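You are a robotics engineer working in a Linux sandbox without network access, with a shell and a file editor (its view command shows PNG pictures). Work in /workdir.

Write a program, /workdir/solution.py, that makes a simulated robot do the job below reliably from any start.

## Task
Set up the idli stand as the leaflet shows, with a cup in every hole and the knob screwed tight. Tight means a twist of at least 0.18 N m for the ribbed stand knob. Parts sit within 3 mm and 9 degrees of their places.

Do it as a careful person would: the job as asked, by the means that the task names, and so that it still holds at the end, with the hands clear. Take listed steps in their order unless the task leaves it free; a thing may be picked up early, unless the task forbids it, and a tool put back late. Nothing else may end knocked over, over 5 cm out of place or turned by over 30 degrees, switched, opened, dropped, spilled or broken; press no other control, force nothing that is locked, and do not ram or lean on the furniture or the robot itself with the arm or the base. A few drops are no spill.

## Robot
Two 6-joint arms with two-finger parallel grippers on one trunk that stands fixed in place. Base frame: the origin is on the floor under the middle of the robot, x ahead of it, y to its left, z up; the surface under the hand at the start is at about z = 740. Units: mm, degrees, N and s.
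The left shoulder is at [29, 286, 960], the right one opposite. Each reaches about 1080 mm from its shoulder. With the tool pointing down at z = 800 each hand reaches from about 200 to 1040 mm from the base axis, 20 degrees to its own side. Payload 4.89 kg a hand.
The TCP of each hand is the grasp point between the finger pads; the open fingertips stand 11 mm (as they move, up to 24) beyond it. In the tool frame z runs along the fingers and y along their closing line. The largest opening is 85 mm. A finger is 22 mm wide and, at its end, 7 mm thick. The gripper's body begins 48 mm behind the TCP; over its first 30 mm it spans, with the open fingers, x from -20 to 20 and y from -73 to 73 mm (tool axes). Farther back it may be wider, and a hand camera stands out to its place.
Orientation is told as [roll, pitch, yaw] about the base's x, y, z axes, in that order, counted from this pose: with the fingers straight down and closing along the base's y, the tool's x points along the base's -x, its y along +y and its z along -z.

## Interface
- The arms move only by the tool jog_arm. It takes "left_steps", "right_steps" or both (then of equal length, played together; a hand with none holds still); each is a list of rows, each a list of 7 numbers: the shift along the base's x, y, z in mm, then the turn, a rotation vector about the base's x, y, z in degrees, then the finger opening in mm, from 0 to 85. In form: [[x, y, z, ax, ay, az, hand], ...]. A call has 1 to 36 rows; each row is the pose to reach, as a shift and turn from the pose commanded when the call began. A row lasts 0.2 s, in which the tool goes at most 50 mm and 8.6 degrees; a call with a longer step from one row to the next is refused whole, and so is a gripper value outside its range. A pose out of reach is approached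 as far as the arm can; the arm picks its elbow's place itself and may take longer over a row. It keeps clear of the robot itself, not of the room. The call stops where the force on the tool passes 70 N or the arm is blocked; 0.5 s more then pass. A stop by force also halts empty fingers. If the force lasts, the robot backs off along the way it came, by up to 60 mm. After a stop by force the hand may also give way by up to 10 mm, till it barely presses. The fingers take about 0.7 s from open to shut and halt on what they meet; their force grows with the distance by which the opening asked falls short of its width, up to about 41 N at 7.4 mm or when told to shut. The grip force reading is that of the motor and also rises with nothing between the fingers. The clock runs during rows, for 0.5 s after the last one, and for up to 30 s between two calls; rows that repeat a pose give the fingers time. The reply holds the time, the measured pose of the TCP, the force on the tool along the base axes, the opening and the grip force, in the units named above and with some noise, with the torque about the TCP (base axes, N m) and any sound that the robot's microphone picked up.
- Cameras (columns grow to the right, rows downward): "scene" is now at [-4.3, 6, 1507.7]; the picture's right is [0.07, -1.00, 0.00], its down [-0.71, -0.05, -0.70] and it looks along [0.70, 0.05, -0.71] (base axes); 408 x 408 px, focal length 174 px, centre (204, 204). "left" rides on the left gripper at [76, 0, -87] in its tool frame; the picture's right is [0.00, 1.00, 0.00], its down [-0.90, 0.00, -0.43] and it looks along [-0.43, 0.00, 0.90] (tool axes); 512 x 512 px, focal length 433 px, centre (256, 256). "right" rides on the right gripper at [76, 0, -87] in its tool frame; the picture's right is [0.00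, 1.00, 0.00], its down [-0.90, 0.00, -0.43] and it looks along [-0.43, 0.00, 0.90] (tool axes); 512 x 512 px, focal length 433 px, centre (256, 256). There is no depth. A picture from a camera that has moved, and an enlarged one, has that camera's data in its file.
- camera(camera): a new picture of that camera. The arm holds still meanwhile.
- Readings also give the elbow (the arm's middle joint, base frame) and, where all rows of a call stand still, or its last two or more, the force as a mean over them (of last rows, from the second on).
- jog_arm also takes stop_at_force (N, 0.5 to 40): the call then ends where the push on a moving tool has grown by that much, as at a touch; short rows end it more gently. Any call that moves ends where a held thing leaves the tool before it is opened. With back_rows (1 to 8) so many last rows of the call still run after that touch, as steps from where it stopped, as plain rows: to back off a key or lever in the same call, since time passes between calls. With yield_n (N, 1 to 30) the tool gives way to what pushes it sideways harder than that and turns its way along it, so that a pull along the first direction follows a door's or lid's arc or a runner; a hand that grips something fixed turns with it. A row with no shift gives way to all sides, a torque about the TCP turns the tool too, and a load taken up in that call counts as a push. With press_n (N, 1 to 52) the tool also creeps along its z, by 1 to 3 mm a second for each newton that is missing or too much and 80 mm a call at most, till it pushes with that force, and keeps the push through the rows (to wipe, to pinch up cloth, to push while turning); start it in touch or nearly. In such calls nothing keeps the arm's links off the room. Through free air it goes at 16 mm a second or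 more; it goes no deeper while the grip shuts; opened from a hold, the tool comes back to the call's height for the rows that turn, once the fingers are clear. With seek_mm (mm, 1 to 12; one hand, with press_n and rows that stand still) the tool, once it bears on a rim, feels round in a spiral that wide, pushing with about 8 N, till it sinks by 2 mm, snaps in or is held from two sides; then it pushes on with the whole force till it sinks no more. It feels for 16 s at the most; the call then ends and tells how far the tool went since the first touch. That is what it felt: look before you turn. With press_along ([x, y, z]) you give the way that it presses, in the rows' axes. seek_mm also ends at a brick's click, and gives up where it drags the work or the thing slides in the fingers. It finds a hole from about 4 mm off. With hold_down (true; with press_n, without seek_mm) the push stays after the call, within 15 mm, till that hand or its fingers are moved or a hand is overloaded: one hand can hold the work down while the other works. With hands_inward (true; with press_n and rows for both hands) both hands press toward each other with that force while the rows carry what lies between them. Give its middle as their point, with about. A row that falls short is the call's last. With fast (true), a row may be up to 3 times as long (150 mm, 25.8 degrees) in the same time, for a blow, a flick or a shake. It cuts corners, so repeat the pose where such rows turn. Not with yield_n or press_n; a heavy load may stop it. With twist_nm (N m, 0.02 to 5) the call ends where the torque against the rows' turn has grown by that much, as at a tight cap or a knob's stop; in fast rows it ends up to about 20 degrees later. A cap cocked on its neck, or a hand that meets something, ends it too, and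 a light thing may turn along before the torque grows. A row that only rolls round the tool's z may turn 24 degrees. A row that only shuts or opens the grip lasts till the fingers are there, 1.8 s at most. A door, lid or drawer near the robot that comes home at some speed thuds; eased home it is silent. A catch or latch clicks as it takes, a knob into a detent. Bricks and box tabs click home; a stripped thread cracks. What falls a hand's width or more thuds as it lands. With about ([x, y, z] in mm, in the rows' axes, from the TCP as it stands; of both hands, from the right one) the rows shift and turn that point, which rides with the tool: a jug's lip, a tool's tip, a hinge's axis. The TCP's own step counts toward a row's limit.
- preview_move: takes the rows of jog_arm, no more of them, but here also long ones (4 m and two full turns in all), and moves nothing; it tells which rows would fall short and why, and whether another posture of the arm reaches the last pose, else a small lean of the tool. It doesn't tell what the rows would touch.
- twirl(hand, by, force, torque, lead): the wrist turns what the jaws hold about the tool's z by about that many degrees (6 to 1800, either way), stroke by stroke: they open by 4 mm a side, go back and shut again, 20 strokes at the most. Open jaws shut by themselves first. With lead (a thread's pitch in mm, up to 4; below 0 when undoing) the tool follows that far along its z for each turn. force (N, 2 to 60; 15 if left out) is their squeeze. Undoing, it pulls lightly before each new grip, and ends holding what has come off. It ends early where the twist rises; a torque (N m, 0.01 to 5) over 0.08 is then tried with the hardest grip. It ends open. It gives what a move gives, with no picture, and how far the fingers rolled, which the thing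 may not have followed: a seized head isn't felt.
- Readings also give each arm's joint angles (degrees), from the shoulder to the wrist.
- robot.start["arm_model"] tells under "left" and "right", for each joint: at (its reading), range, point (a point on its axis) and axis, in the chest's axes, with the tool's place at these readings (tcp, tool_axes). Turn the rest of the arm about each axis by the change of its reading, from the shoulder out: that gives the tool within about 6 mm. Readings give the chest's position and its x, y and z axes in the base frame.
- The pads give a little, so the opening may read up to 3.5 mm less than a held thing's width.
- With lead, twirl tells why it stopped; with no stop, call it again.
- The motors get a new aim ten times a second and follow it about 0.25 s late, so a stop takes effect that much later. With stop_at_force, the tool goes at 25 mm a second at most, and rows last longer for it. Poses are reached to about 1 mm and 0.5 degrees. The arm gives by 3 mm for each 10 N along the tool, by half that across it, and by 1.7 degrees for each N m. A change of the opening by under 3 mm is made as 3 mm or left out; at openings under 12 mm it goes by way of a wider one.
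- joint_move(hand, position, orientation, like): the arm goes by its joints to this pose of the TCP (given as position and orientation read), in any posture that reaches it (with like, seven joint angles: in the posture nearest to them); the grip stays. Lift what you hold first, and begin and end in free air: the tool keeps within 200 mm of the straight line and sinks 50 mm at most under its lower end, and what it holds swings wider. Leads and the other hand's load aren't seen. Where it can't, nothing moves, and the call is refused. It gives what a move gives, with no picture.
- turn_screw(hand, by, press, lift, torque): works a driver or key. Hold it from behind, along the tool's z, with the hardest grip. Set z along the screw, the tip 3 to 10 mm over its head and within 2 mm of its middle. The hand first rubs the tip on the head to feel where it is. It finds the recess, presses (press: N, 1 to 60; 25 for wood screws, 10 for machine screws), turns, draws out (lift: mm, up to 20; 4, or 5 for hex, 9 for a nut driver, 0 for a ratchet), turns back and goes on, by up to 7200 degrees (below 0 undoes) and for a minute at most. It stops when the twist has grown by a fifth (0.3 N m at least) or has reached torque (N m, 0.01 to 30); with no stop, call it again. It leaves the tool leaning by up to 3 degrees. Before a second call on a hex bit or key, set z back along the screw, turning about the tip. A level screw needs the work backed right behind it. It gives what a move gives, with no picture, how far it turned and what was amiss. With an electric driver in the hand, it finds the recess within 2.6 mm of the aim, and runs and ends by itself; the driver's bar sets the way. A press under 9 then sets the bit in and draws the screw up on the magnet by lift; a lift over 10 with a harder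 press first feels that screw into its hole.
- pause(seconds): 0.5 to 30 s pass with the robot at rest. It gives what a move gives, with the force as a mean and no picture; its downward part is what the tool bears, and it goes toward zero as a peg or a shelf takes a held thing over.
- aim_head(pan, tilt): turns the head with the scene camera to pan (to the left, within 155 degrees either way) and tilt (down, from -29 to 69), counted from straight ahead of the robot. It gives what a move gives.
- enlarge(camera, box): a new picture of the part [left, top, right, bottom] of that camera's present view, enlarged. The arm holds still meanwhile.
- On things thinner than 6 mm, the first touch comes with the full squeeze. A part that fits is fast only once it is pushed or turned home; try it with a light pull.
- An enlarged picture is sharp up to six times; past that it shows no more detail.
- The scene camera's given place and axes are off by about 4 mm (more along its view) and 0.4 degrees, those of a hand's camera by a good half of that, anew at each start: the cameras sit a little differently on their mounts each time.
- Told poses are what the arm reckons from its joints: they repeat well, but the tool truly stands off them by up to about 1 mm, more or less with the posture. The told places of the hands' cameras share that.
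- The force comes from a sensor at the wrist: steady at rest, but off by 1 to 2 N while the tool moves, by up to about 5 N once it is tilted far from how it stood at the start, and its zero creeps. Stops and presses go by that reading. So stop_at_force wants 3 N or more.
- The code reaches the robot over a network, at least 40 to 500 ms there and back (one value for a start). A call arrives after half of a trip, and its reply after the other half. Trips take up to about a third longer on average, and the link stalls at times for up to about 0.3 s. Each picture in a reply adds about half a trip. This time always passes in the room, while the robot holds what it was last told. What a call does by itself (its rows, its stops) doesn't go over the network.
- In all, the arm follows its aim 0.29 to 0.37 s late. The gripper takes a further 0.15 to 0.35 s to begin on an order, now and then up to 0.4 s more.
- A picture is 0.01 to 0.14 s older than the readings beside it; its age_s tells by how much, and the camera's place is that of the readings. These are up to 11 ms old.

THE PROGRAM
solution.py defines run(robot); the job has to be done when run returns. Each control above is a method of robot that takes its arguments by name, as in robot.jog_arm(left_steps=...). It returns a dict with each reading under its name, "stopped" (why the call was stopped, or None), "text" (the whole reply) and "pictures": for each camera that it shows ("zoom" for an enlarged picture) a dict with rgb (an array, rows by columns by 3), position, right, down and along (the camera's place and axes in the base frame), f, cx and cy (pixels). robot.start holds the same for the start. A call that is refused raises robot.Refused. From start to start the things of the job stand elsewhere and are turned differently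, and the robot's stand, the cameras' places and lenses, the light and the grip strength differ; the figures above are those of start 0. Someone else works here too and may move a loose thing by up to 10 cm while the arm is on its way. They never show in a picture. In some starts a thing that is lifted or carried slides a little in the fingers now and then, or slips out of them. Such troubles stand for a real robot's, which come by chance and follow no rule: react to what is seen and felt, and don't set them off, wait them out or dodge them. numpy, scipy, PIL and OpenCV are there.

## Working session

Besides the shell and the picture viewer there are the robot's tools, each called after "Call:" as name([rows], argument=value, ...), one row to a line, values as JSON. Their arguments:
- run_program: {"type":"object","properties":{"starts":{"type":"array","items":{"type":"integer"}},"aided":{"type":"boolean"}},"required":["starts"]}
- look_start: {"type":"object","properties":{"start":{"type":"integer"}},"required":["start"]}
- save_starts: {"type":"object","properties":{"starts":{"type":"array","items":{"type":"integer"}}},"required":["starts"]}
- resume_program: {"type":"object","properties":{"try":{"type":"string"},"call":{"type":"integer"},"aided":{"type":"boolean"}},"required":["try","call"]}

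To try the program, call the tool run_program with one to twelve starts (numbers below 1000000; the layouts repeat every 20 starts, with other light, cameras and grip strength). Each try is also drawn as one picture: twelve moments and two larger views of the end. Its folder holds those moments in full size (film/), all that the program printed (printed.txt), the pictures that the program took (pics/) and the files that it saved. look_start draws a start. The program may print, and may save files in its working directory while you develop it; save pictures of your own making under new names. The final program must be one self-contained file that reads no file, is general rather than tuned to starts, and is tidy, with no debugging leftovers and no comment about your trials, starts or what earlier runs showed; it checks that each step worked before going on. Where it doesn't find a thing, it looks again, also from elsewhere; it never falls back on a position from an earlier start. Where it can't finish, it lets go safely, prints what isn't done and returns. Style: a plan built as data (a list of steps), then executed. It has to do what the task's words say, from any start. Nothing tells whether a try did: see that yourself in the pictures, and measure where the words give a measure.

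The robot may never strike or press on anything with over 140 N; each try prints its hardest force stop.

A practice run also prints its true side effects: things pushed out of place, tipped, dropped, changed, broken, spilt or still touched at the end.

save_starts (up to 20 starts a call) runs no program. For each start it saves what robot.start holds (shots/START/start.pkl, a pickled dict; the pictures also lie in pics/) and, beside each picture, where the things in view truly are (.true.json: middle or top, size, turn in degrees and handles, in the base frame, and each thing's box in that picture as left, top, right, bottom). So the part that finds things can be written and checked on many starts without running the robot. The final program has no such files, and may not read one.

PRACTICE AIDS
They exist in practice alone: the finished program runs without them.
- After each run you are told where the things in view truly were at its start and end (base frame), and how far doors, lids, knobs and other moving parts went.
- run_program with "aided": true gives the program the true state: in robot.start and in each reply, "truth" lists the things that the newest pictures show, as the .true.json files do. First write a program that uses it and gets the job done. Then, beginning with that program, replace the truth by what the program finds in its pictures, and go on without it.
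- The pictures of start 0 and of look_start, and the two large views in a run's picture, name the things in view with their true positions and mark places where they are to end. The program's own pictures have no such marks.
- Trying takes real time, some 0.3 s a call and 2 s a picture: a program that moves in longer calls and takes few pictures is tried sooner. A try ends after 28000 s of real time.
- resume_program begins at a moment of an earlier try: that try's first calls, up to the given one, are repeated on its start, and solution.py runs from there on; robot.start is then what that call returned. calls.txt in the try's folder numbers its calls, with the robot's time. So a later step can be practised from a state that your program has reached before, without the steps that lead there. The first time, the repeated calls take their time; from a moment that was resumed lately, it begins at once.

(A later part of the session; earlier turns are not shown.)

```bash
cd /workdir; wc -l dev/p*.py dev/debug.py; cat dev/p1_model.py dev/p2_vision.py
```

```text
  288 dev/p1_model.py
  348 dev/p2_vision.py
  139 dev/p3_hand.py
  113 dev/p4_arm.py
  603 dev/p5_job.py
   91 dev/debug.py
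 1582 total
"""Sets up the idli stand as its leaflet shows: three tiers of spacer, plate and four cups, then the knob.

Every part is found by fitting its known outline to camera pictures, is measured again in the fingers, and is
carried all the way to its seat. Lengths are in mm, angles in degrees, forces in N, torques in N m.
"""
from collections import Counter
from copy import copy
from dataclasses import dataclass, replace
from itertools import product

import cv2
import numpy as np
from scipy import ndimage
from scipy.spatial.transform import Rotation

# ---------------------------------------------------------------------------------------------- geometry

UP = np.array([0.0, 0.0, 1.0])


class Trouble(Exception):
    """Something did not go as it should."""


def unit(vectors):
    return vectors / np.maximum(np.linalg.norm(vectors, axis=-1, keepdims=True), 1e-9)


def dot(a, b):
    return np.einsum("...i,...i", a, b)


def turn(axis, degrees):
    return Rotation.from_euler(axis, degrees, degrees=True).as_matrix()


def rotvec(rot):
    return Rotation.from_matrix(rot).as_rotvec(degrees=True)


def wrap(degrees, period=360.0):
    return (degrees + period / 2) % period - period / 2


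def bearing(vector):
    return np.degrees(np.arctan2(vector[1], vector[0]))


def apart(a, b):
    """The level distance between two points."""
    return float(np.hypot(a[0] - b[0], a[1] - b[1]))


def circle(count):
    angle = (np.arange(count) + 0.5) * 2 * np.pi / max(count, 1)
    return np.column_stack([np.cos(angle), np.sin(angle), 0 * angle])


def slab(start, way, low, high):
    """Where lines enter and leave the layer between two values."""
    way = np.where(np.abs(way) < 1e-9, 1e-9, way)
    first, second = (low - start) / way, (high - start) / way
    return np.minimum(first, second), np.maximum(first, second)


def stacked(rows):
    return tuple(np.vstack(column) for column in zip(*rows))


@dataclass(eq=False)
class Pose:
    pos: np.ndarray
    rot: np.ndarray

    @property
    def yaw(self):
        return bearing(self.rot[:, 0])

    @property
    def tilt(self):
        return np.degrees(np.arccos(np.clip(self.rot[2, 2], -1, 1)))

    def local(self, points):
        return (points - self.pos) @ self.rot

    def world(self, points):
        return self.pos + np.asarray(points) @ self.rot.T

    def shifted(self, shift):
        return replace(self, pos=self.pos + shift)

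    def spun(self, degrees):
        return replace(self, rot=self.rot @ turn("z", degrees))

    def tipped(self, spin, point):
        """Turned about a point by a rotation vector."""
        rot = Rotation.from_rotvec(spin, degrees=True).as_matrix()
        return replace(self, pos=point + rot @ (self.pos - point), rot=rot @ self.rot)

    def carry(self, other):
        """A thing that is given in this frame, in the world."""
        return replace(other, pos=self.world(other.pos), rot=self.rot @ other.rot)

    def relative(self, other):
        """A thing that is given in the world, in this frame."""
        return replace(other, pos=self.local(other.pos), rot=self.rot.T @ other.rot)

    def inverse(self):
        return Pose(-self.pos @ self.rot, self.rot.T)


# ---------------------------------------------------------------------------------------------- the kit

TABLE = 740.0
TRAY = TABLE + 4.0
WORK_AREA = ((330.0, 1150.0), (-600.0, 800.0))

HEIGHT = {"foot": 163.0, "spacer": 24.0, "plate": 22.0, "cup": 26.0, "knob": 32.0}
RADIUS = {"foot": 62.0, "spacer": 11.5, "plate": 76.0, "cup": 26.0, "knob": 15.0}
FOOT_SEAT = 12.0
ROD_SHOULDER = 142.3
ROD_CORNERS = 4.0 * np.sqrt(2) * circle(4)
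CUP_SINK, KNOB_SINK = 7.0, 5.0
PITCH = 1.0
HOLES = 47.0 * circle(4)
VENTS = [radius * turn("z", angle)[:, 0] for angle in (0, 90, 180, 270) for radius in (52, 60, 68)]


@dataclass(frozen=True)
class Drum:
    """A cylinder in a part's frame; `edges` names what shows of it: top, bottom, wall."""
    radius: float
    bottom: float
    top: float
    edges: str = "tbw"
    centre: tuple = (0.0, 0.0)
    hollow: bool = False


SHAPES = {
    "foot": [Drum(62, 0, 6, "t"), Drum(4, 6, ROD_SHOULDER, ""), Drum(2.9, 146, 162, "w")],
    "spacer": [Drum(11.45, 0.4, 23.6), Drum(6.6, 23.9, 24, "t", hollow=True)],
    "plate": [Drum(75, 0, 3, "tb"), Drum(10.8, 6, 20.9, "tw")]
    + [Drum(22.5, 0, 3, "tb", tuple(centre[:2]), True) for centre in HOLES]
    + [Drum(2, 0, 3, "t", tuple(centre[:2]), True) for centre in VENTS],
    "cup": [Drum(26.5, 11.4, 26), Drum(25, 11.9, 26, "tb", hollow=True), Drum(20.7, 10.7, 10.8, "t", hollow=True),
            Drum(21, 7, 10, ""), Drum(16, 0, 7, "")],
    "knob": [Drum(15, 19, 31), Drum(9, 7, 19, "w"), Drum(10.9, 0, 5, "bw")],
}


@dataclass(eq=False)
class Part(Pose):
    """A part at a pose: `pos` is the middle of its underside, the z of `rot` its axis."""
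    kind: str
    score: float = 0.0

    @classmethod
    def upright(cls, kind, pos, yaw=0.0):
        return cls(np.array(pos, float), turn("z", yaw), kind)

    @property
    def middle(self):
        return self.world(UP * HEIGHT[self.kind] / 2)

    def solids(self):
        return [drum for drum in SHAPES[self.kind] if not drum.hollow]

    def skin(self):
        """Points on the part's rims and on its thin walls, to keep clear of."""
        rings = [drum.radius * circle(int(1.2 * drum.radius) + 3) + height * UP for drum in self.solids()
                 for height in np.linspace(drum.bottom, drum.top, 2 + int((drum.top - drum.bottom) / 10))]
        return self.world(np.vstack(rings))

    def distance(self, points):
        """How far the points lie from the part; below 0 inside it."""
        local = self.local(points)
        radial, height = np.hypot(local[:, 0], local[:, 1]), local[:, 2]
        beyond = np.array([[radial - d.radius, np.maximum(d.bottom - height, height - d.top)] for d in self.solids()])
        return (np.linalg.norm(np.maximum(beyond, 0), axis=1) + np.minimum(beyond.max(1), 0)).min(0)

    def hides(self, points, eye):
        """Which of the points the part hides from the eye."""
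        start = self.local(points)
        way = self.local(eye) - start
        square = dot(way[:, :2], way[:, :2]) + 1e-9
        closest = -dot(way[:, :2], start[:, :2]) / square
        passing = dot(start[:, :2], start[:, :2]) / square - closest ** 2
        hidden = np.zeros(len(points), bool)
        for drum in self.solids():
            enter, leave = slab(start[:, 2], way[:, 2], drum.bottom + 0.05, drum.top - 0.05)
            half = np.sqrt(np.maximum((drum.radius - 0.1) ** 2 / square - passing, 0))
            enter = np.maximum(np.maximum(enter, closest - half), 0)
            leave = np.minimum(np.minimum(leave, closest + half), 1)
            hit = np.flatnonzero(leave > enter)
            for hole in SHAPES[self.kind]:
                if hole.hollow and hole.bottom <= drum.bottom and hole.radius > 5 and len(hit):
                    ends = start[hit, :2] + np.stack([enter[hit], leave[hit]])[..., None] * way[hit, :2] - hole.centre
                    hit = hit[np.maximum(*dot(ends, ends)) > (hole.radius + 0.1) ** 2]
            hidden[hit] = True
        return hidden

    def outline(self, eye, spacing):
        """Points on the part's edges as the eye sees them, with their tangents and outward directions."""
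        seen_from = self.local(eye)
        reach = np.hypot(*seen_from[:2])
        rows = []
        for drum in SHAPES[self.kind]:
            out = circle(int(min(2 * np.pi * drum.radius / spacing, 96)))
            for letter, height in (("t", drum.top), ("b", drum.bottom)):
                if letter in drum.edges and len(out) >= 6:
                    rim = [*drum.centre, height] + drum.radius * out
                    rows.append((rim, np.cross(UP, out), -out if drum.hollow else out))
            if "w" in drum.edges and reach > 2 * drum.radius:
                heights = np.arange(drum.bottom + spacing / 2, drum.top, spacing)[:, None]
                for side in (-1, 1):
                    out = turn("z", bearing(seen_from) + side * np.degrees(np.arccos(drum.radius / reach)))[:, 0]
                    rows.append((drum.radius * out + heights * UP, UP + 0 * heights, out + 0 * heights))
        points, along, out = stacked(rows)
        return self.world(points), along @ self.rot.T, out @ self.rot.T


@dataclass(eq=False)
class Stand(Part):
    """The foot, turned as its square rod is, and the parts on it in its own frame."""
    load: tuple = ()

    def members(self):
        return [Part(self.pos, self.rot, "foot")] + [self.carry(part) for part in self.load]

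    def skin(self):
        corners = self.world(ROD_CORNERS[:, None] + np.linspace(FOOT_SEAT, ROD_SHOULDER, 14)[:, None] * UP)
        return np.vstack([*corners, *(part.skin() for part in self.members())])

    def distance(self, points):
        return np.min([part.distance(points) for part in self.members()], 0)

    def hides(self, points, eye):
        hidden = np.zeros(len(points), bool)
        for part in reversed(self.members()):
            hidden[~hidden] = part.hides(points[~hidden], eye)
        return hidden

    def outline(self, eye, spacing):
        rows = [part.outline(eye, spacing) for part in self.members()]
        heights = np.arange(FOOT_SEAT + 4, ROD_SHOULDER - 2, spacing)[:, None]
        across = unit(np.cross(UP, eye - self.pos))
        corners = ROD_CORNERS @ self.rot.T
        for out in (across, -across):
            corner = corners[(corners @ out).argmax()]
            rows.append((self.pos + corner + heights * UP, UP + 0 * heights, out + 0 * heights))
        for first, second in zip(corners, np.roll(corners, 1, 0)):
            if unit(first + second) @ unit((eye - self.pos) * [1, 1, 0]) > 0.3:
                edge = self.pos + ROD_SHOULDER * UP + np.linspace(first, second, 2 + int(12 / spacing))[1:-1]
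                rows.append((edge, unit(second - first) + 0 * edge, UP + 0 * edge))
        return stacked(rows)


class Leaflet(Part):
    """The leaflet on its prop, a wedge: `pos` is the middle of its lower edge, and it leans back along its x."""
    HALF_WIDTH, LENGTH, DEPTH = 210.0, 300.0, 195.0
    SLOPE = turn("y", 29)[:, 2]

    def skin(self):
        top = self.LENGTH * self.SLOPE
        ridge = np.vstack([np.linspace(0, 1, 21)[:, None] * top, np.linspace(top, [self.DEPTH, 0, 0], 18)])
        ribs = [ridge + [0, y, 0] for y in np.linspace(-self.HALF_WIDTH, self.HALF_WIDTH, 22)]
        ends = [ridge * [1, 1, share] + [0, side * self.HALF_WIDTH, 0] for share in (0.2, 0.4, 0.6, 0.8) for side in (-1, 1)]
        return self.world(np.vstack(ribs + ends))

    def hides(self, points, eye):
        start = self.local(points)
        way = self.local(eye) - start
        front = np.array([-self.SLOPE[2], 0.0, self.SLOPE[0]])
        enter, leave = zip(slab(start @ front, way @ front, -1e4, -1), slab(start[:, 0], way[:, 0], 0, self.DEPTH),
                           slab(start[:, 1], way[:, 1], -self.HALF_WIDTH, self.HALF_WIDTH),
                           slab(start[:, 2], way[:, 2], 0, self.LENGTH * self.SLOPE[2]))
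        return np.minimum(np.min(leave, 0), 1) > np.maximum(np.max(enter, 0), 0)

    def outline(self, eye, spacing):
        across = np.array([0.0, 1.0, 0.0])
        lower = np.linspace(-self.HALF_WIDTH, self.HALF_WIDTH, 30)[:, None]
        upright = np.linspace(5, 130, 12)[:, None]
        rows = [(lower * across, across + 0 * lower, -self.SLOPE + 0 * lower)]
        for out in (across, -across):
            rows.append((upright * self.SLOPE + self.HALF_WIDTH * out, self.SLOPE + 0 * upright, out + 0 * upright))
        points, along, out = stacked(rows)
        return self.world(points), along @ self.rot.T, out @ self.rot.T


# ---------------------------------------------------------------------------------------------- seeing

SHADE = {"plate": "pale", "cup": "pale", "spacer": "dark", "knob": "dark"}
LEAST_MATCH = {"leaflet": 0.4, "foot": 0.2, "plate": 0.36, "cup": 0.32, "spacer": 0.3, "knob": 0.3}
CLEAR_MATCH = 0.47
# What to look for from afar: the kinds, and the radius, height and blur of the ring that they show as.
RINGS = ((("plate",), 76, 7, 2.5), (("cup",), 26, 28, 2.5), (("spacer", "knob"), 13, 14, 4.0))


def camera_pose(picture):
    axes = np.column_stack([picture[name] for name in ("right", "down", "along")])
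    return Pose(np.array(picture["position"], float), Rotation.from_matrix(axes).as_matrix())


def enlarge(robot, name, camera, point, radius):
    """A new picture of what lies within a radius of a point, from the named camera at its present pose."""
    lens = robot.start["pictures"][name]
    size, local = len(lens["rgb"]), camera.local(point)
    half = int(np.clip(lens["f"] * radius / local[2], size / 10, size / 2))
    middle = np.clip(size / 2 + lens["f"] * local[:2] / local[2], half, size - half).astype(int)
    return robot.enlarge(camera=name, box=[int(value) for value in (*(middle - half), *(middle + half))])["pictures"]["zoom"]


class View:
    """A picture with its camera's pose, corrected by `mount`, and the things that stand in the camera's way."""

    def __init__(self, picture, mount=np.zeros(6), screens=()):
        camera = camera_pose(picture)
        self.eye = camera.world(mount[:3])
        self.axes = camera.rot @ Rotation.from_rotvec(mount[3:]).as_matrix()
        self.f = float(picture["f"])
        self.centre = np.array([picture["cx"], picture["cy"]], float) - 0.5
        self.rgb = np.asarray(picture["rgb"], np.float32)
        self.smooth = cv2.GaussianBlur(self.rgb, (0, 0), 0.7)
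        self.screens = list(screens)
        self.tones = {}

    def behind(self, *screens):
        """This view with more things in the camera's way."""
        view = copy(self)
        view.screens = self.screens + list(screens)
        return view

    def tone(self, shade, blur):
        """The picture's smoothed logarithm: in colour, or high where it is pale or where it is dark."""
        level = int(np.clip(round(np.log(max(blur, 0.1) / 0.7) / np.log(1.4)), 0, 9))
        if (shade, level) not in self.tones:
            low, high = self.rgb.min(2), self.rgb.max(2)
            image = {"colour": self.rgb, "pale": low, "dark": 2 * high - low}[shade]
            image = np.log(image + 25) * (-1 if shade == "dark" else 1)
            self.tones[shade, level] = cv2.GaussianBlur(image, (0, 0), 0.7 * 1.4 ** level)
        return self.tones[shade, level]

    def project(self, points):
        local = (points - self.eye) @ self.axes
        return self.centre + self.f * local[..., :2] / np.maximum(local[..., 2:], 1.0)

    def scale(self, point):
        """Pixels per millimetre at a point."""
        return self.f / max((point - self.eye) @ self.axes[:, 2], 30.0)

    def sight(self, point):
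        """Axes whose z runs from the camera to a point."""
< truncated lines 362-366 >
...ef shows(self, points, *more_screens):
        pixels = self.project(points)
        shown = ((pixels > 2) & (pixels < np.array(self.rgb.shape[1::-1]) - 3)).all(-1)
        for screen in (*self.screens, *more_screens):
            shown[shown] = ~screen.hides(points[shown], self.eye)
        return shown

    def edges(self, part, spacing=1.0):
        """The part's edge points that are in view, and their outward normals in the picture."""
        points, along, out = part.outline(self.eye, np.clip(3.0 / self.scale(part.pos), spacing, 8.0))
        shown = self.shows(points, part)
        points, along, out = points[shown], along[shown], out[shown]
        pixels = self.project(points)
        normal = unit(self.project(points + 0.1 * along) - pixels)[:, ::-1] * [1, -1]
        normal[((self.project(points + 0.1 * out) - pixels) * normal).sum(1) < 0] *= -1
        return points, normal


def sample(image, pixels):
    flat = pixels.reshape(-1, pixels.shape[-2], 2).astype(np.float32, copy=False)
    values = cv2.remap(image, flat, None, cv2.INTER_LINEAR, borderMode=cv2.BORDER_REPLICATE)
    return values.reshape(pixels.shape[:-1] + image.shape[2:])


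def contrast(view, points, normal, blur, shade):
    """How clearly the picture has an edge with the given normal at each point, from -1 to 1."""
    pixels, tone = view.project(points).astype(np.float32), view.tone(shade, blur)
    gaps = ((0.6 + 1.2 * blur) * np.array([normal, normal[:, ::-1] * [1, -1]])).astype(np.float32)
    across, along = (sample(tone, pixels - gap) - sample(tone, pixels + gap) for gap in gaps)
    if shade == "colour":
        across, along = np.sqrt(dot(across, across) / 3), np.sqrt(dot(along, along) / 3)
    return (across - np.abs(along)) / (np.abs(across) + np.abs(along) + 0.12)


def match(view, part, slack=0.5, shade="colour"):
    """How well the picture shows the part at this pose, give or take `slack`."""
    points, normal = view.edges(part)
    if len(points) < 12:
        return 0.0
    return float(contrast(view, points, normal, slack * view.scale(part.pos) / 2, shade).mean())


def search(views, part, span, frame=np.eye(3), shade="colour", coarsest=8.0):
    """The part at its best shift within a box of half-widths `span` in the frame's axes, coarse to fine."""
    span = np.asarray(span, float)
    while span.max() > 0.8:
        step = min(span.max() / (8 if np.count_nonzero(span) < 3 else 4), coarsest)
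        grid = np.meshgrid(*[np.arange(-round(s / step), round(s / step) + 1) * step for s in span])
        shifts = np.stack(grid, -1).reshape(-1, 3) @ frame.T
        scores = -0.02 * np.linalg.norm(shifts, axis=1) / span.max()
        for view in views:
            points, normal = view.edges(part, max(2.0, step))
            if len(points) >= 4:
                blur = 0.55 * step * view.scale(part.pos)
                scores += contrast(view, points + shifts[:, None], normal, blur, shade).mean(1)
        part = part.shifted(shifts[scores.argmax()])
        span = np.minimum(span, 1.5 * step)
    return part


def search_in_sight(view, part, across, along):
    """The part at its best shift across the line of sight and along it, where a shift shows far less."""
    cell = max(1.2, RADIUS[part.kind] / 40)
    rough = search([view], part, (across, across, along / 4), view.sight(part.middle) * [1, 1, 4], coarsest=cell)
    frame = view.sight(rough.middle)
    rough = rough.shifted(frame[:, 2] * ((part.pos - rough.pos) @ frame[:, 2]))
    return search([view], rough, (1.3 * cell, 1.3 * cell, along / 4), frame * [1, 1, 4], coarsest=cell / 3)


def best_turn(views, part, angles, slack, shade="colour"):
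    """The part turned about its axis by the best of the angles."""
    return max((part.spun(angle) for angle in angles), key=lambda p: sum(match(view, p, slack, shade) for view in views))


def nearest_edges(view, pixels, normal, reach):
    """For each edge point, the offset along its normal to the likeliest edge in the picture, and a weight."""
    steps = np.arange(-np.ceil(2 * reach) - 4, np.ceil(2 * reach) + 5) * 0.5
    line = pixels[:, None] + steps[:, None] * normal[:, None]
    side = normal[:, None, ::-1] * [1, -1]
    profile = sum(sample(view.smooth, line + k * side) for k in (-1, 0, 1)) / 3
    profile /= profile.mean(1, keepdims=True) + 25
    slope = np.sqrt(((profile[:, 2:] - profile[:, :-2]) ** 2).mean(2))
    left, mid, right, steps = slope[:, :-2], slope[:, 1:-1], slope[:, 2:], steps[2:-2]
    merit = np.sqrt(mid) * ((mid >= left) & (mid > right)) * np.exp(-0.5 * (steps / (0.7 * reach)) ** 2)
    pick = np.arange(len(pixels)), merit.argmax(1)
    left, mid, right = left[pick], mid[pick], right[pick]
    offset = steps[pick[1]] + 0.25 * np.clip((right - left) / np.maximum(2 * mid - left - right, 1e-6), -1, 1)
    return offset, mid / (mid + 0.03) * (merit[pick] > 0)


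def edge_equations(view, part, reach):
    """The part's edge points, their motion in the picture per mm, the motion wanted, and a weight."""
    points, normal = view.edges(part)
    if len(points) < 4:
        return np.zeros((0, 3)), np.zeros((0, 3)), np.zeros(0), np.zeros(0)
    pixels, scale = view.project(points), view.scale(part.pos)
    reach = max(1.5, reach * scale)
    offset, weight = nearest_edges(view, pixels, normal, reach)
    pull = np.stack([((view.project(points + 0.01 * e) - pixels) * normal).sum(1) / 0.01 for e in np.eye(3)], 1)
    return points, pull, offset, weight / (1 + (offset / (0.4 * reach)) ** 2) / (1 + 0.15 * scale)


def refine(views, part, doubt, frame=np.eye(3)):
    """The part fitted to the pictures' edges. `doubt` bounds its shift and its turn, in the frame's axes."""
    doubt = np.concatenate([doubt[:3], np.radians(doubt[3:])])
    change, fitted = np.zeros(6), part
    for reach in (2.0, 1.5, 1.0, 0.7, 0.5, 0.5):
        matrix, wanted = np.eye(6), -change
        for view in views:
            points, pull, offset, weight = edge_equations(view, fitted, reach)
            rows = np.hstack([pull @ frame, np.cross(points - fitted.pos, pull) @ frame]) * doubt * weight[:, None]
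            matrix, wanted = matrix + rows.T @ rows, wanted + rows.T @ (offset * weight)
        change = change + np.linalg.solve(matrix, wanted)
        shift, spin = (change * doubt).reshape(2, 3) @ frame.T
        fitted = replace(part, pos=part.pos + shift, rot=Rotation.from_rotvec(spin).as_matrix() @ part.rot)
    return replace(fitted, score=max(match(view, fitted) for view in views))


def is_seen(part):
    return part.score >= LEAST_MATCH[part.kind]


def fit_among(view, expected, variants, span, doubt, frame=np.eye(3)):
    """The part as expected, unless one of the variants, searched for within `span`, fits the picture clearly better."""
    found = refine([view], expected, doubt, frame)
    if found.score < CLEAR_MATCH:
        rough = sorted((search_in_sight(view, variant, span, 10) for variant in variants), key=lambda p: -match(view, p, 1.5))
        best = max((refine([view], guess, doubt, frame) for guess in rough[:4]), key=lambda part: part.score)
        if best.score > found.score + 0.04:
            return best
    return found


def tilted(part, most):
    """The part at the tilts, up to about `most`, that it may have when it rests on an edge."""
    step = 3 if part.kind == "plate" else 9
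    rings = [count * step * circle(6 * count) for count in range(1, 4) if count * step <= most]
    return [part.tipped(spin, part.world(HEIGHT[part.kind] * UP)) for spin in np.vstack([0 * UP, *rings])]


def locate(view, part, span):
    """A resting part fitted to a close picture, from a guess that is good to `span`."""
    spin = 3 * (part.kind == "plate")
    part = search_in_sight(view, part, span, 10)
    if spin:
        part = search_in_sight(view, best_turn([view], part, range(-45, 45, 3), 2.0), 6, 10)
    level = refine([view], part, (3, 3, 3, 0, 0, spin))
    leaning = fit_among(view, level, tilted(level, 27), 8, (3, 3, 3, 3, 3, spin))
    return leaning if leaning.score > level.score + 0.04 else level


def on_tray(view, part):
    """Whether the green tray, rather than the brown table, shows round a part."""
    ring = part.middle + (RADIUS[part.kind] + 9) * circle(32)
    ring[:, 2] = TRAY
    ring = ring[view.shows(ring, part)]
    if len(ring) < 4:
        return True
    red, green, _ = sample(view.tone("colour", 1.0), view.project(ring)).T
    return np.median(green - red) > -0.05


def round_spots(view, shade, radius, height, blur, cell=2.5):
    """Places in the work area where the picture shows something round of this size and shade, likeliest first."""
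    x, y = np.meshgrid(*[np.arange(low, high, cell) for low, high in WORK_AREA], indexing="ij")
    points = np.stack([x, y, np.full_like(x, TABLE + height)], -1)
    shown = view.shows(points[::2, ::2].reshape(-1, 3)).reshape(x[::2, ::2].shape).repeat(2, 0).repeat(2, 1)
    if not shown.any():
        return []
    flat = sample(view.tone(shade, view.scale(points[shown].mean(0))), view.project(points))
    slope = np.stack([ndimage.gaussian_filter(flat, blur / cell, order) for order in ((1, 0), (0, 1))]) * blur / cell
    slope *= shown / (np.hypot(*slope) + 0.06)
    half = int(radius / cell) + 2
    offsets = np.mgrid[-half:half + 1, -half:half + 1]
    ring = np.exp(-(np.hypot(*offsets) - radius / cell) ** 2)
    inward = (-offsets / np.maximum(np.hypot(*offsets), 1) * ring / ring.sum()).astype(np.float32)
    score = sum(cv2.filter2D(g, -1, k, borderType=cv2.BORDER_CONSTANT) for g, k in zip(slope, inward))
    peaks = (score == ndimage.maximum_filter(score, int(1.2 * radius / cell))) & (score > 0.3) & shown
    return [np.array([*point[:2], TRAY]) for point in points[peaks][np.argsort(-score[peaks])]]


def resting(view, kind, spot):
    """A part of this kind fitted near a spot, standing on what its surroundings show."""
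    span = 16 if SHADE[kind] == "dark" else 6
    part = search([view], Part.upright(kind, spot), (span, span, 0), shade=SHADE[kind])
    if kind == "plate":
        part = best_turn([view], part, range(-45, 45, 4), 4.0, "pale")
    level = TRAY if on_tray(view, part) else TABLE
    sight = part.middle - view.eye
    part = search([view], part.shifted(sight * (level - part.pos[2]) / sight[2]), (3, 3, 0))
    return refine([view], part, (2, 2, 0, 0, 0, 3 * (kind == "plate")))


def overlaps(part, others):
    return any(apart(part.middle, other.middle) < RADIUS[other.kind] + 0.6 * RADIUS[part.kind] for other in others)


def detect(views, known=()):
    """The parts that the pictures show besides the known ones, large ones first."""
    found = []
    for kinds, *ring in RINGS:
        taken, guesses = [*known, *found], []
        for view in views:
            spots = [spot for spot in round_spots(view, SHADE[kinds[0]], *ring)
                     if not overlaps(Part.upright(kinds[0], spot), taken)]
            guesses += [resting(view, kind, spot) for spot in spots[:20] for kind in kinds]
        for guess in sorted(filter(is_seen, guesses), key=lambda part: -part.score):
            if not overlaps(guess, [*known, *found]):
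                found.append(guess)
    return found


def find_leaflet(view):
    """The leaflet's pose from a picture of the table."""
    guesses = [search([view], Leaflet.upright("leaflet", (x, y, TABLE + 2), yaw), (80, 100, 0), shade="pale")
               for x, y, yaw in product((750, 900, 1050), (-150, 50, 250, 450), range(-12, 13, 6))]
    leaflet = max(guesses, key=lambda guess: match(view, guess, 8.0, "pale"))
    for _ in range(2):
        leaflet = best_turn([view], leaflet, np.arange(-3, 3.1, 0.5), 4.0, "pale")
        leaflet = search([view], leaflet, (12, 12, 0), shade="pale")
    return replace(leaflet, score=match(view, leaflet, 8.0, "pale"))


def find_stand(views, stand):
    """The stand, with what is on it, wherever the pictures show it best."""
    plates = [part for part in stand.load if part.kind == "plate"]
    ring = (RADIUS["plate"], plates[-1].pos[2] + 3) if plates else (RADIUS["foot"], 6)
    guesses = []
    for view in views:
        for spot in [stand.pos, *round_spots(view, "pale", *ring, 2.5)[:3]]:
            guess = search([view], replace(stand, pos=np.array([*spot[:2], TABLE])), (14, 14, 0))
            if plates:
                guess = best_turn([view], guess, range(-45, 45, 6), 3.0)
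            guesses.append(refine([view], guess, (2, 2, 0, 0, 0, 3 * bool(plates))))
    return max(guesses, key=lambda guess: guess.score)


def rod_turn(views, stand, lowest):
    """The square rod's turn and how clearly it shows, from its edges above a height in pictures from two sides."""
    angles, offsets, shifts = np.arange(-45, 45, 0.5), np.arange(-9, 9, 0.05), np.arange(-2, 2, 0.05)
    heights = np.arange(lowest, ROD_SHOULDER - 3, 0.5)
    merit = np.zeros(len(angles))
    for view in views:
        toward = (view.eye - stand.pos) * [1, 1, 0]
        frame = np.column_stack([unit(np.cross(UP, toward)), unit(toward)])
        axis = stand.pos + heights[:, None] * UP
        points = axis[view.shows(axis), None] + offsets[:, None] * frame[:, 0]
        if len(points) < 20:
            return stand.yaw, 0.0
        slope = np.gradient(sample(view.tone("colour", 1.0), view.project(points)), 0.05, axis=1)
        slope = np.sqrt((ndimage.uniform_filter1d(slope, 9, axis=0) ** 2).mean(2))
        profile = (slope / (slope + 0.25)).mean(0)
        for index, angle in enumerate(angles):
            across, nearer = (ROD_CORNERS @ turn("z", angle).T @ frame).T
            across = across / (1 - nearer / np.linalg.norm(toward))
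            edges = np.array([across.min(), across.max(), across[nearer.argmax()]])
            weights = [1, 1, 0.4 * min(np.abs(edges[:2] - edges[2]).min(), 1)]
            strength = np.interp(edges + shifts[:, None], offsets, profile) - np.median(profile)
            merit[index] += (strength @ weights).max() / len(views)
    return stand.yaw + wrap(angles[merit.argmax()] - stand.yaw, 90), merit.max()


def calibrate(views, part):
    """How a hand's camera sits on its mount, from pictures of one resting part, and where that part is."""
    spread = np.array([2.5, 2.5, 4, *np.radians([0.25] * 3), 30, 30, 0.5])
    rows, offsets = [], []
    for view in views:
        found = locate(view, part, 20)
        if not is_seen(found):
            raise Trouble(f"the {part.kind} does not show from all sides")
        swing = np.cross(np.eye(3), (found.middle - view.eye) @ view.axes).T
        rows.append(np.hstack([np.eye(3), swing, -view.axes.T]) * spread)
        offsets.append((part.middle - found.middle) @ view.axes)
    rows, offsets = np.vstack(rows), np.concatenate(offsets)
    solution = np.linalg.solve(rows.T @ rows + 0.3 * np.eye(9), rows.T @ offsets)
    if np.abs(rows @ solution - offsets).max() > 3.0:
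        raise Trouble(f"the pictures of the {part.kind} disagree")
    solution *= spread
    return solution[:6], part.shifted([*solution[6:8], 0])
```

```bash
cd /workdir; cat dev/p3_hand.py dev/p4_arm.py
```

```text
# ---------------------------------------------------------------------------------------------- the hand and the arm

DOWN = np.diag([-1.0, 1.0, -1.0])
SIDE = {"left": 1.0, "right": -1.0}
SHOULDER = {hand: np.array([60.0, 420.0 * side, 960.0]) for hand, side in SIDE.items()}
WRIST_BACK, WRIST_LINK, WRIST_OFFSET, ARM_REACH = 242.0, 99.7, 133.3, 808.0
TRAY_RIM = TABLE + 12.0


def attitude(yaw, lean=0.0):
    """The tool turned from straight down by `yaw`, and leaning back so that its camera comes lower."""
    return turn("z", yaw) @ turn("y", -lean) @ DOWN


def backed(pose, distance):
    """The tool drawn back along its fingers."""
    return pose.shifted(-distance * pose.rot[:, 2])


def fingertip(opening):
    """How far the fingertips stand beyond the TCP."""
    return 24.3 - 13.3 * (opening / 85.0) ** 2.3


def hand_boxes(opening):
    """One half of the hand as boxes in the tool frame; the first three make up a finger."""
    half, tip = opening / 2, fingertip(opening)
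    return np.array([[[-11, half, tip - 38], [11, half + 7.5, tip]],
                     [[-8, half, tip - 45], [8, half + 14.5, tip - 6]],
                     [[-20, half, -50], [20, min(half + 45, 73), tip - 38]],
                     [[-20, -1, -100], [20, 73, -48]],
                     [[-55.5, -16, -126], [-30, 16, -81.5]],
                     [[37, -16, -123], [72, 16, -108]],
                     [[64, -16, -120], [100, 16, -82]]])


@dataclass(eq=False)
class Fingers(Pose):
    """The fingers as they stand in the way of their hand's camera."""
    opening: float

    def hides(self, points, eye):
        start = self.local(points)
        way = self.local(eye) - start
        hidden = np.zeros(len(points), bool)
        for mirror, (low, high) in product(([1, 1, 1], [1, -1, 1]), hand_boxes(self.opening)[:3]):
            enter, leave = slab(start * mirror, way * mirror, low - [1.5, 0.7, 1.5], high + 1.5)
            hidden |= np.minimum(leave.min(1), 1) > np.maximum(enter.max(1), 0)
        return hidden


def heading(hand, point):
    """The way that an arm points when its wrist is over a point."""
    way = point - SHOULDER[hand]
    return bearing(way) + SIDE[hand] * np.degrees(np.arcsin(min(WRIST_OFFSET / np.hypot(*way[:2]), 1)))


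def wrist_chain(hand, pose):
    """The middle line of the gripper's body and the wrist, or None where the arm cannot take the pose."""
    wrist = backed(pose, WRIST_BACK).pos
    ahead, across, _ = turn("z", heading(hand, wrist)).T
    link = np.cross(across, pose.rot[:, 2])
    joint = wrist + WRIST_LINK * unit(link)
    stretch = np.hypot((joint - SHOULDER[hand]) @ ahead, joint[2] - SHOULDER[hand][2])
    if not 230 < stretch < ARM_REACH or np.linalg.norm(link) < 0.45 or abs(bearing(link @ pose.rot)) > 165:
        return None
    return np.array([backed(pose, 138).pos, wrist, joint, joint + SIDE[hand] * WRIST_OFFSET * across])


def blend(hand, start, goal, stride=40.0, swing=7.0):
    """Poses in even steps from after `start` to `goal`, with the wrist rolling the way that it can."""
    ends = []
    for pose in (start, goal):
        axis = np.cross(-UP, pose.rot[:, 2])
        lean = unit(axis) * (180 - pose.tilt)
        roll = bearing((Rotation.from_rotvec(-lean, degrees=True).as_matrix() @ pose.rot @ DOWN)[:, 0])
        ahead = heading(hand, pose.pos)
        ends.append(np.array([*pose.pos, *lean @ turn("z", roll), ahead + wrap(roll - ahead)]))
    change = ends[1] - ends[0]
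    count = max(np.linalg.norm(change[:3]) / stride, (np.linalg.norm(change[3:6]) + abs(change[6])) / swing, 1)
    return [Pose(row[:3], turn("z", row[6]) @ Rotation.from_rotvec(row[3:6], degrees=True).as_matrix() @ DOWN)
            for row in np.linspace(*ends, int(np.ceil(count)) + 1)[1:]]


class Room:
    """What a hand has to keep clear of."""
    AMPLE = 22.0

    def __init__(self, hand, things):
        self.hand = hand
        self.points = np.vstack([thing.skin() for thing in things])

    def clearance(self, pose, opening, held=None):
        """The least gap between the hand, with what it holds, and the things; far below 0 if out of reach."""
        chain = wrist_chain(self.hand, pose)
        if chain is None:
            return -100.0
        boxes = hand_boxes(opening)
        lowest = pose.pos[2] + boxes.mean(1) * [1, np.sign(-pose.rot[2, 1]), 1] @ pose.rot[2]
        lowest -= (boxes[:, 1] - boxes[:, 0]) @ np.abs(pose.rot[2]) / 2
        gaps = [self.AMPLE, 8 * (lowest[:2].min() - TABLE), lowest[2:].min() - TRAY_RIM, chain[:, 2].min() - 50 - TRAY_RIM]
        for first, second, radius in zip(chain, chain[1:], (40, 52, 52)):
            share = np.clip((self.points - first) @ (second - first) / ((second - first) ** 2).sum(), 0, 1)
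            gaps.append(np.linalg.norm(self.points - first - share[:, None] * (second - first), axis=1).min() - radius)
        local = pose.local(self.points)
        local = local[np.linalg.norm(local - [15, 0, -40], axis=1) < 175]
        if len(local):
            mirrored = np.where([False, True, False], np.abs(local), local)[:, None]
            beyond = np.maximum(boxes[:, 0] - mirrored, mirrored - boxes[:, 1])
            gaps.append((np.linalg.norm(np.maximum(beyond, 0), axis=2) + np.minimum(beyond.max(2), 0)).min())
            if held:
                gaps.append(held.distance(local).min())
        return min(gaps)

    def route(self, start, goal, opening, held):
        """The corners of the lowest way that keeps clear: up, across and down, drawn in where the arm is short."""
        ends = [(pose.pos, self.clearance(pose, opening, held)) for pose in (start, goal)]
        best, best_margin = None, -np.inf
        for rise, pull in product((0, 30, 60, 100, 140, 180, 230, 290), (0, 60, 130)):
            level = max(start.pos[2], goal.pos[2], min(start.pos[2], goal.pos[2]) + rise)
            corners = [pose.shifted(pull * unit((SHOULDER[self.hand] - pose.pos) * [1, 1, 0]) + (level - pose.pos[2]) * UP)
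                       for pose in (start, goal)]
            margin = np.inf
            for first, second in zip([start, *corners], [*corners, goal]):
                for pose in blend(self.hand, first, second, 20.0, 7.0):
                    wanted = min(self.AMPLE, *[gap + 0.15 * np.linalg.norm(pose.pos - pos) for pos, gap in ends]) - 2
                    gap = self.clearance(pose, opening, held)
                    margin = min(margin, gap - wanted if gap > min(wanted, 3.0) else -np.inf)
                    if margin <= best_margin:
                        break
            if margin > best_margin:
                best, best_margin = corners, margin
            if margin >= 0:
                break
        if best is None:
            raise Trouble(f"the {self.hand} hand has no clear way")
        return best


class Arm:
    """One arm with its hand and camera. `camera` and `held`, the part in the fingers, are in the tool frame."""

    def __init__(self, robot, hand):
        self.robot, self.hand = robot, hand
        self.read(robot.start)
        self.camera = self.pose.relative(camera_pose(robot.start["pictures"][hand]))
        self.mount, self.held = np.zeros(6), None
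        self.opening = min(self.width, 85.0)

    def read(self, reply):
        def reading(name):
            return np.array(reply[f"{self.hand}_{name}"], float)

        self.pose = Pose(reading("position"), Rotation.from_euler("xyz", reading("orientation"), degrees=True).as_matrix() @ DOWN)
        self.width, self.moment = float(reading("width")), reading("moment")
        self.force = reading("mean force" if f"{self.hand}_mean force" in reply else "force")
        return reply

    def follow(self, poses, **guards):
        """Moves through the poses; tells why it was stopped, if it was."""
        while poses:
            rows = []
            for pose in poses[:36]:
                spin = rotvec(pose.rot @ self.pose.rot.T)
                if np.linalg.norm(spin) > 115:
                    break
                rows.append([float(value) for value in (*(pose.pos - self.pose.pos), *spin, self.opening)])
            stopped = self.read(self.robot.jog_arm(**{f"{self.hand}_steps": rows}, **guards))["stopped"]
            self.check_hold()
            if stopped:
                return stopped
            poses = poses[len(rows):]
        return None

    def check_hold(self):
        if self.held and self.width < GRIPS[self.held.kind].width - 6:
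            kind, self.held = self.held.kind, None
            raise Trouble(f"the {kind} has slipped out of the {self.hand} hand")

    def move(self, *corners):
        """Goes through free air by way of the corners."""
        poses = []
        for start, goal in zip((self.pose, *corners), corners):
            poses += blend(self.hand, start, goal) + [goal]
        stopped = self.follow(poses)
        if stopped or np.linalg.norm(self.pose.pos - corners[-1].pos) > 6:
            raise Trouble(f"the {self.hand} hand did not arrive ({stopped or 'it fell short'})")

    def feel(self, goal, force, stride=5.0):
        """Goes slowly toward a pose; tells whether it touched something on the way."""
        return bool(self.follow(blend(self.hand, self.pose, goal, stride, 3.0), stop_at_force=force))

    def nudge(self, shift=np.zeros(3)):
        """Shifts the tool a little, and gives the force on it once it rests."""
        self.follow([self.pose.shifted(shift)] * 3)
        return self.force

    def give_way(self, free):
        """Steps aside while the held part is pushed sideways, `free` being the force in free air. Tells if it did."""
        start, force = self.pose.pos, self.nudge()
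        for _ in range(6):
            push = (force - free) * [1, 1, 0]
            if np.linalg.norm(push) < 1.2:
                break
            force = self.nudge(0.7 * unit(push))
        return apart(start, self.pose.pos) > 0.3

    def grip(self, opening):
        self.opening = opening
        self.follow([self.pose] * 2)

    def run_down(self):
        """Twirls what stands between the fingers down its thread till it is snug."""
        for _ in range(5):
            reply = self.read(self.robot.twirl(hand=self.hand, by=1440, lead=PITCH, torque=SNUG))
            if "twist at the wrist rose" in reply["text"]:
                return
        raise Trouble("the knob does not come home")

    def tighten(self):
        """Grips, presses down and turns on in small steps till the steady twist is enough; gives that twist."""
        slack, twist = self.moment[2], 0.0
        self.grip(0.0)
        self.follow([self.pose] * 3, press_n=HOLD_DOWN)
        for _ in range(20):
            self.follow([self.pose.spun(3)] * 3, press_n=HOLD_DOWN)
            before, twist = twist, self.moment[2] - slack
            if min(before, twist) >= TIGHT:
                break
        return min(before, twist)

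    def look(self, point, radius):
        picture = enlarge(self.robot, self.hand, self.pose.carry(self.camera), point, radius)
        self.pose = camera_pose(picture).carry(self.camera.inverse())
        return View(picture, self.mount, [Fingers(self.pose.pos, self.pose.rot, self.width)])

    def measure_held(self, *screens):
        """Finds how the part sits in the fingers, where it may have slid or turned; tells whether that shows."""
        kind = self.held.kind
        view = self.look(self.pose.carry(self.held).middle, RADIUS[kind] + 22).behind(*screens)
        part, closing = self.pose.carry(self.held), self.pose.rot[:, 1]
        ahead = unit(np.cross(closing, part.rot[:, 2]))
        frame = np.column_stack([ahead, closing, np.cross(ahead, closing)])
        pivot = part.world(GRIPS[kind].height * UP)
        turns = product((0, -6, 6), range(-16, 17, 4)) if kind == "plate" else product(range(-28, 29, 7), [0])
        variants = [part.spun(spin).tipped(pitch * closing, pivot) for pitch, spin in turns]
        found = fit_among(view, part, variants, 12, (2, 2, 2, 1, 3, 3 * (kind == "plate")), frame)
        if is_seen(found):
            self.held = self.pose.relative(found)
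        return is_seen(found)
```

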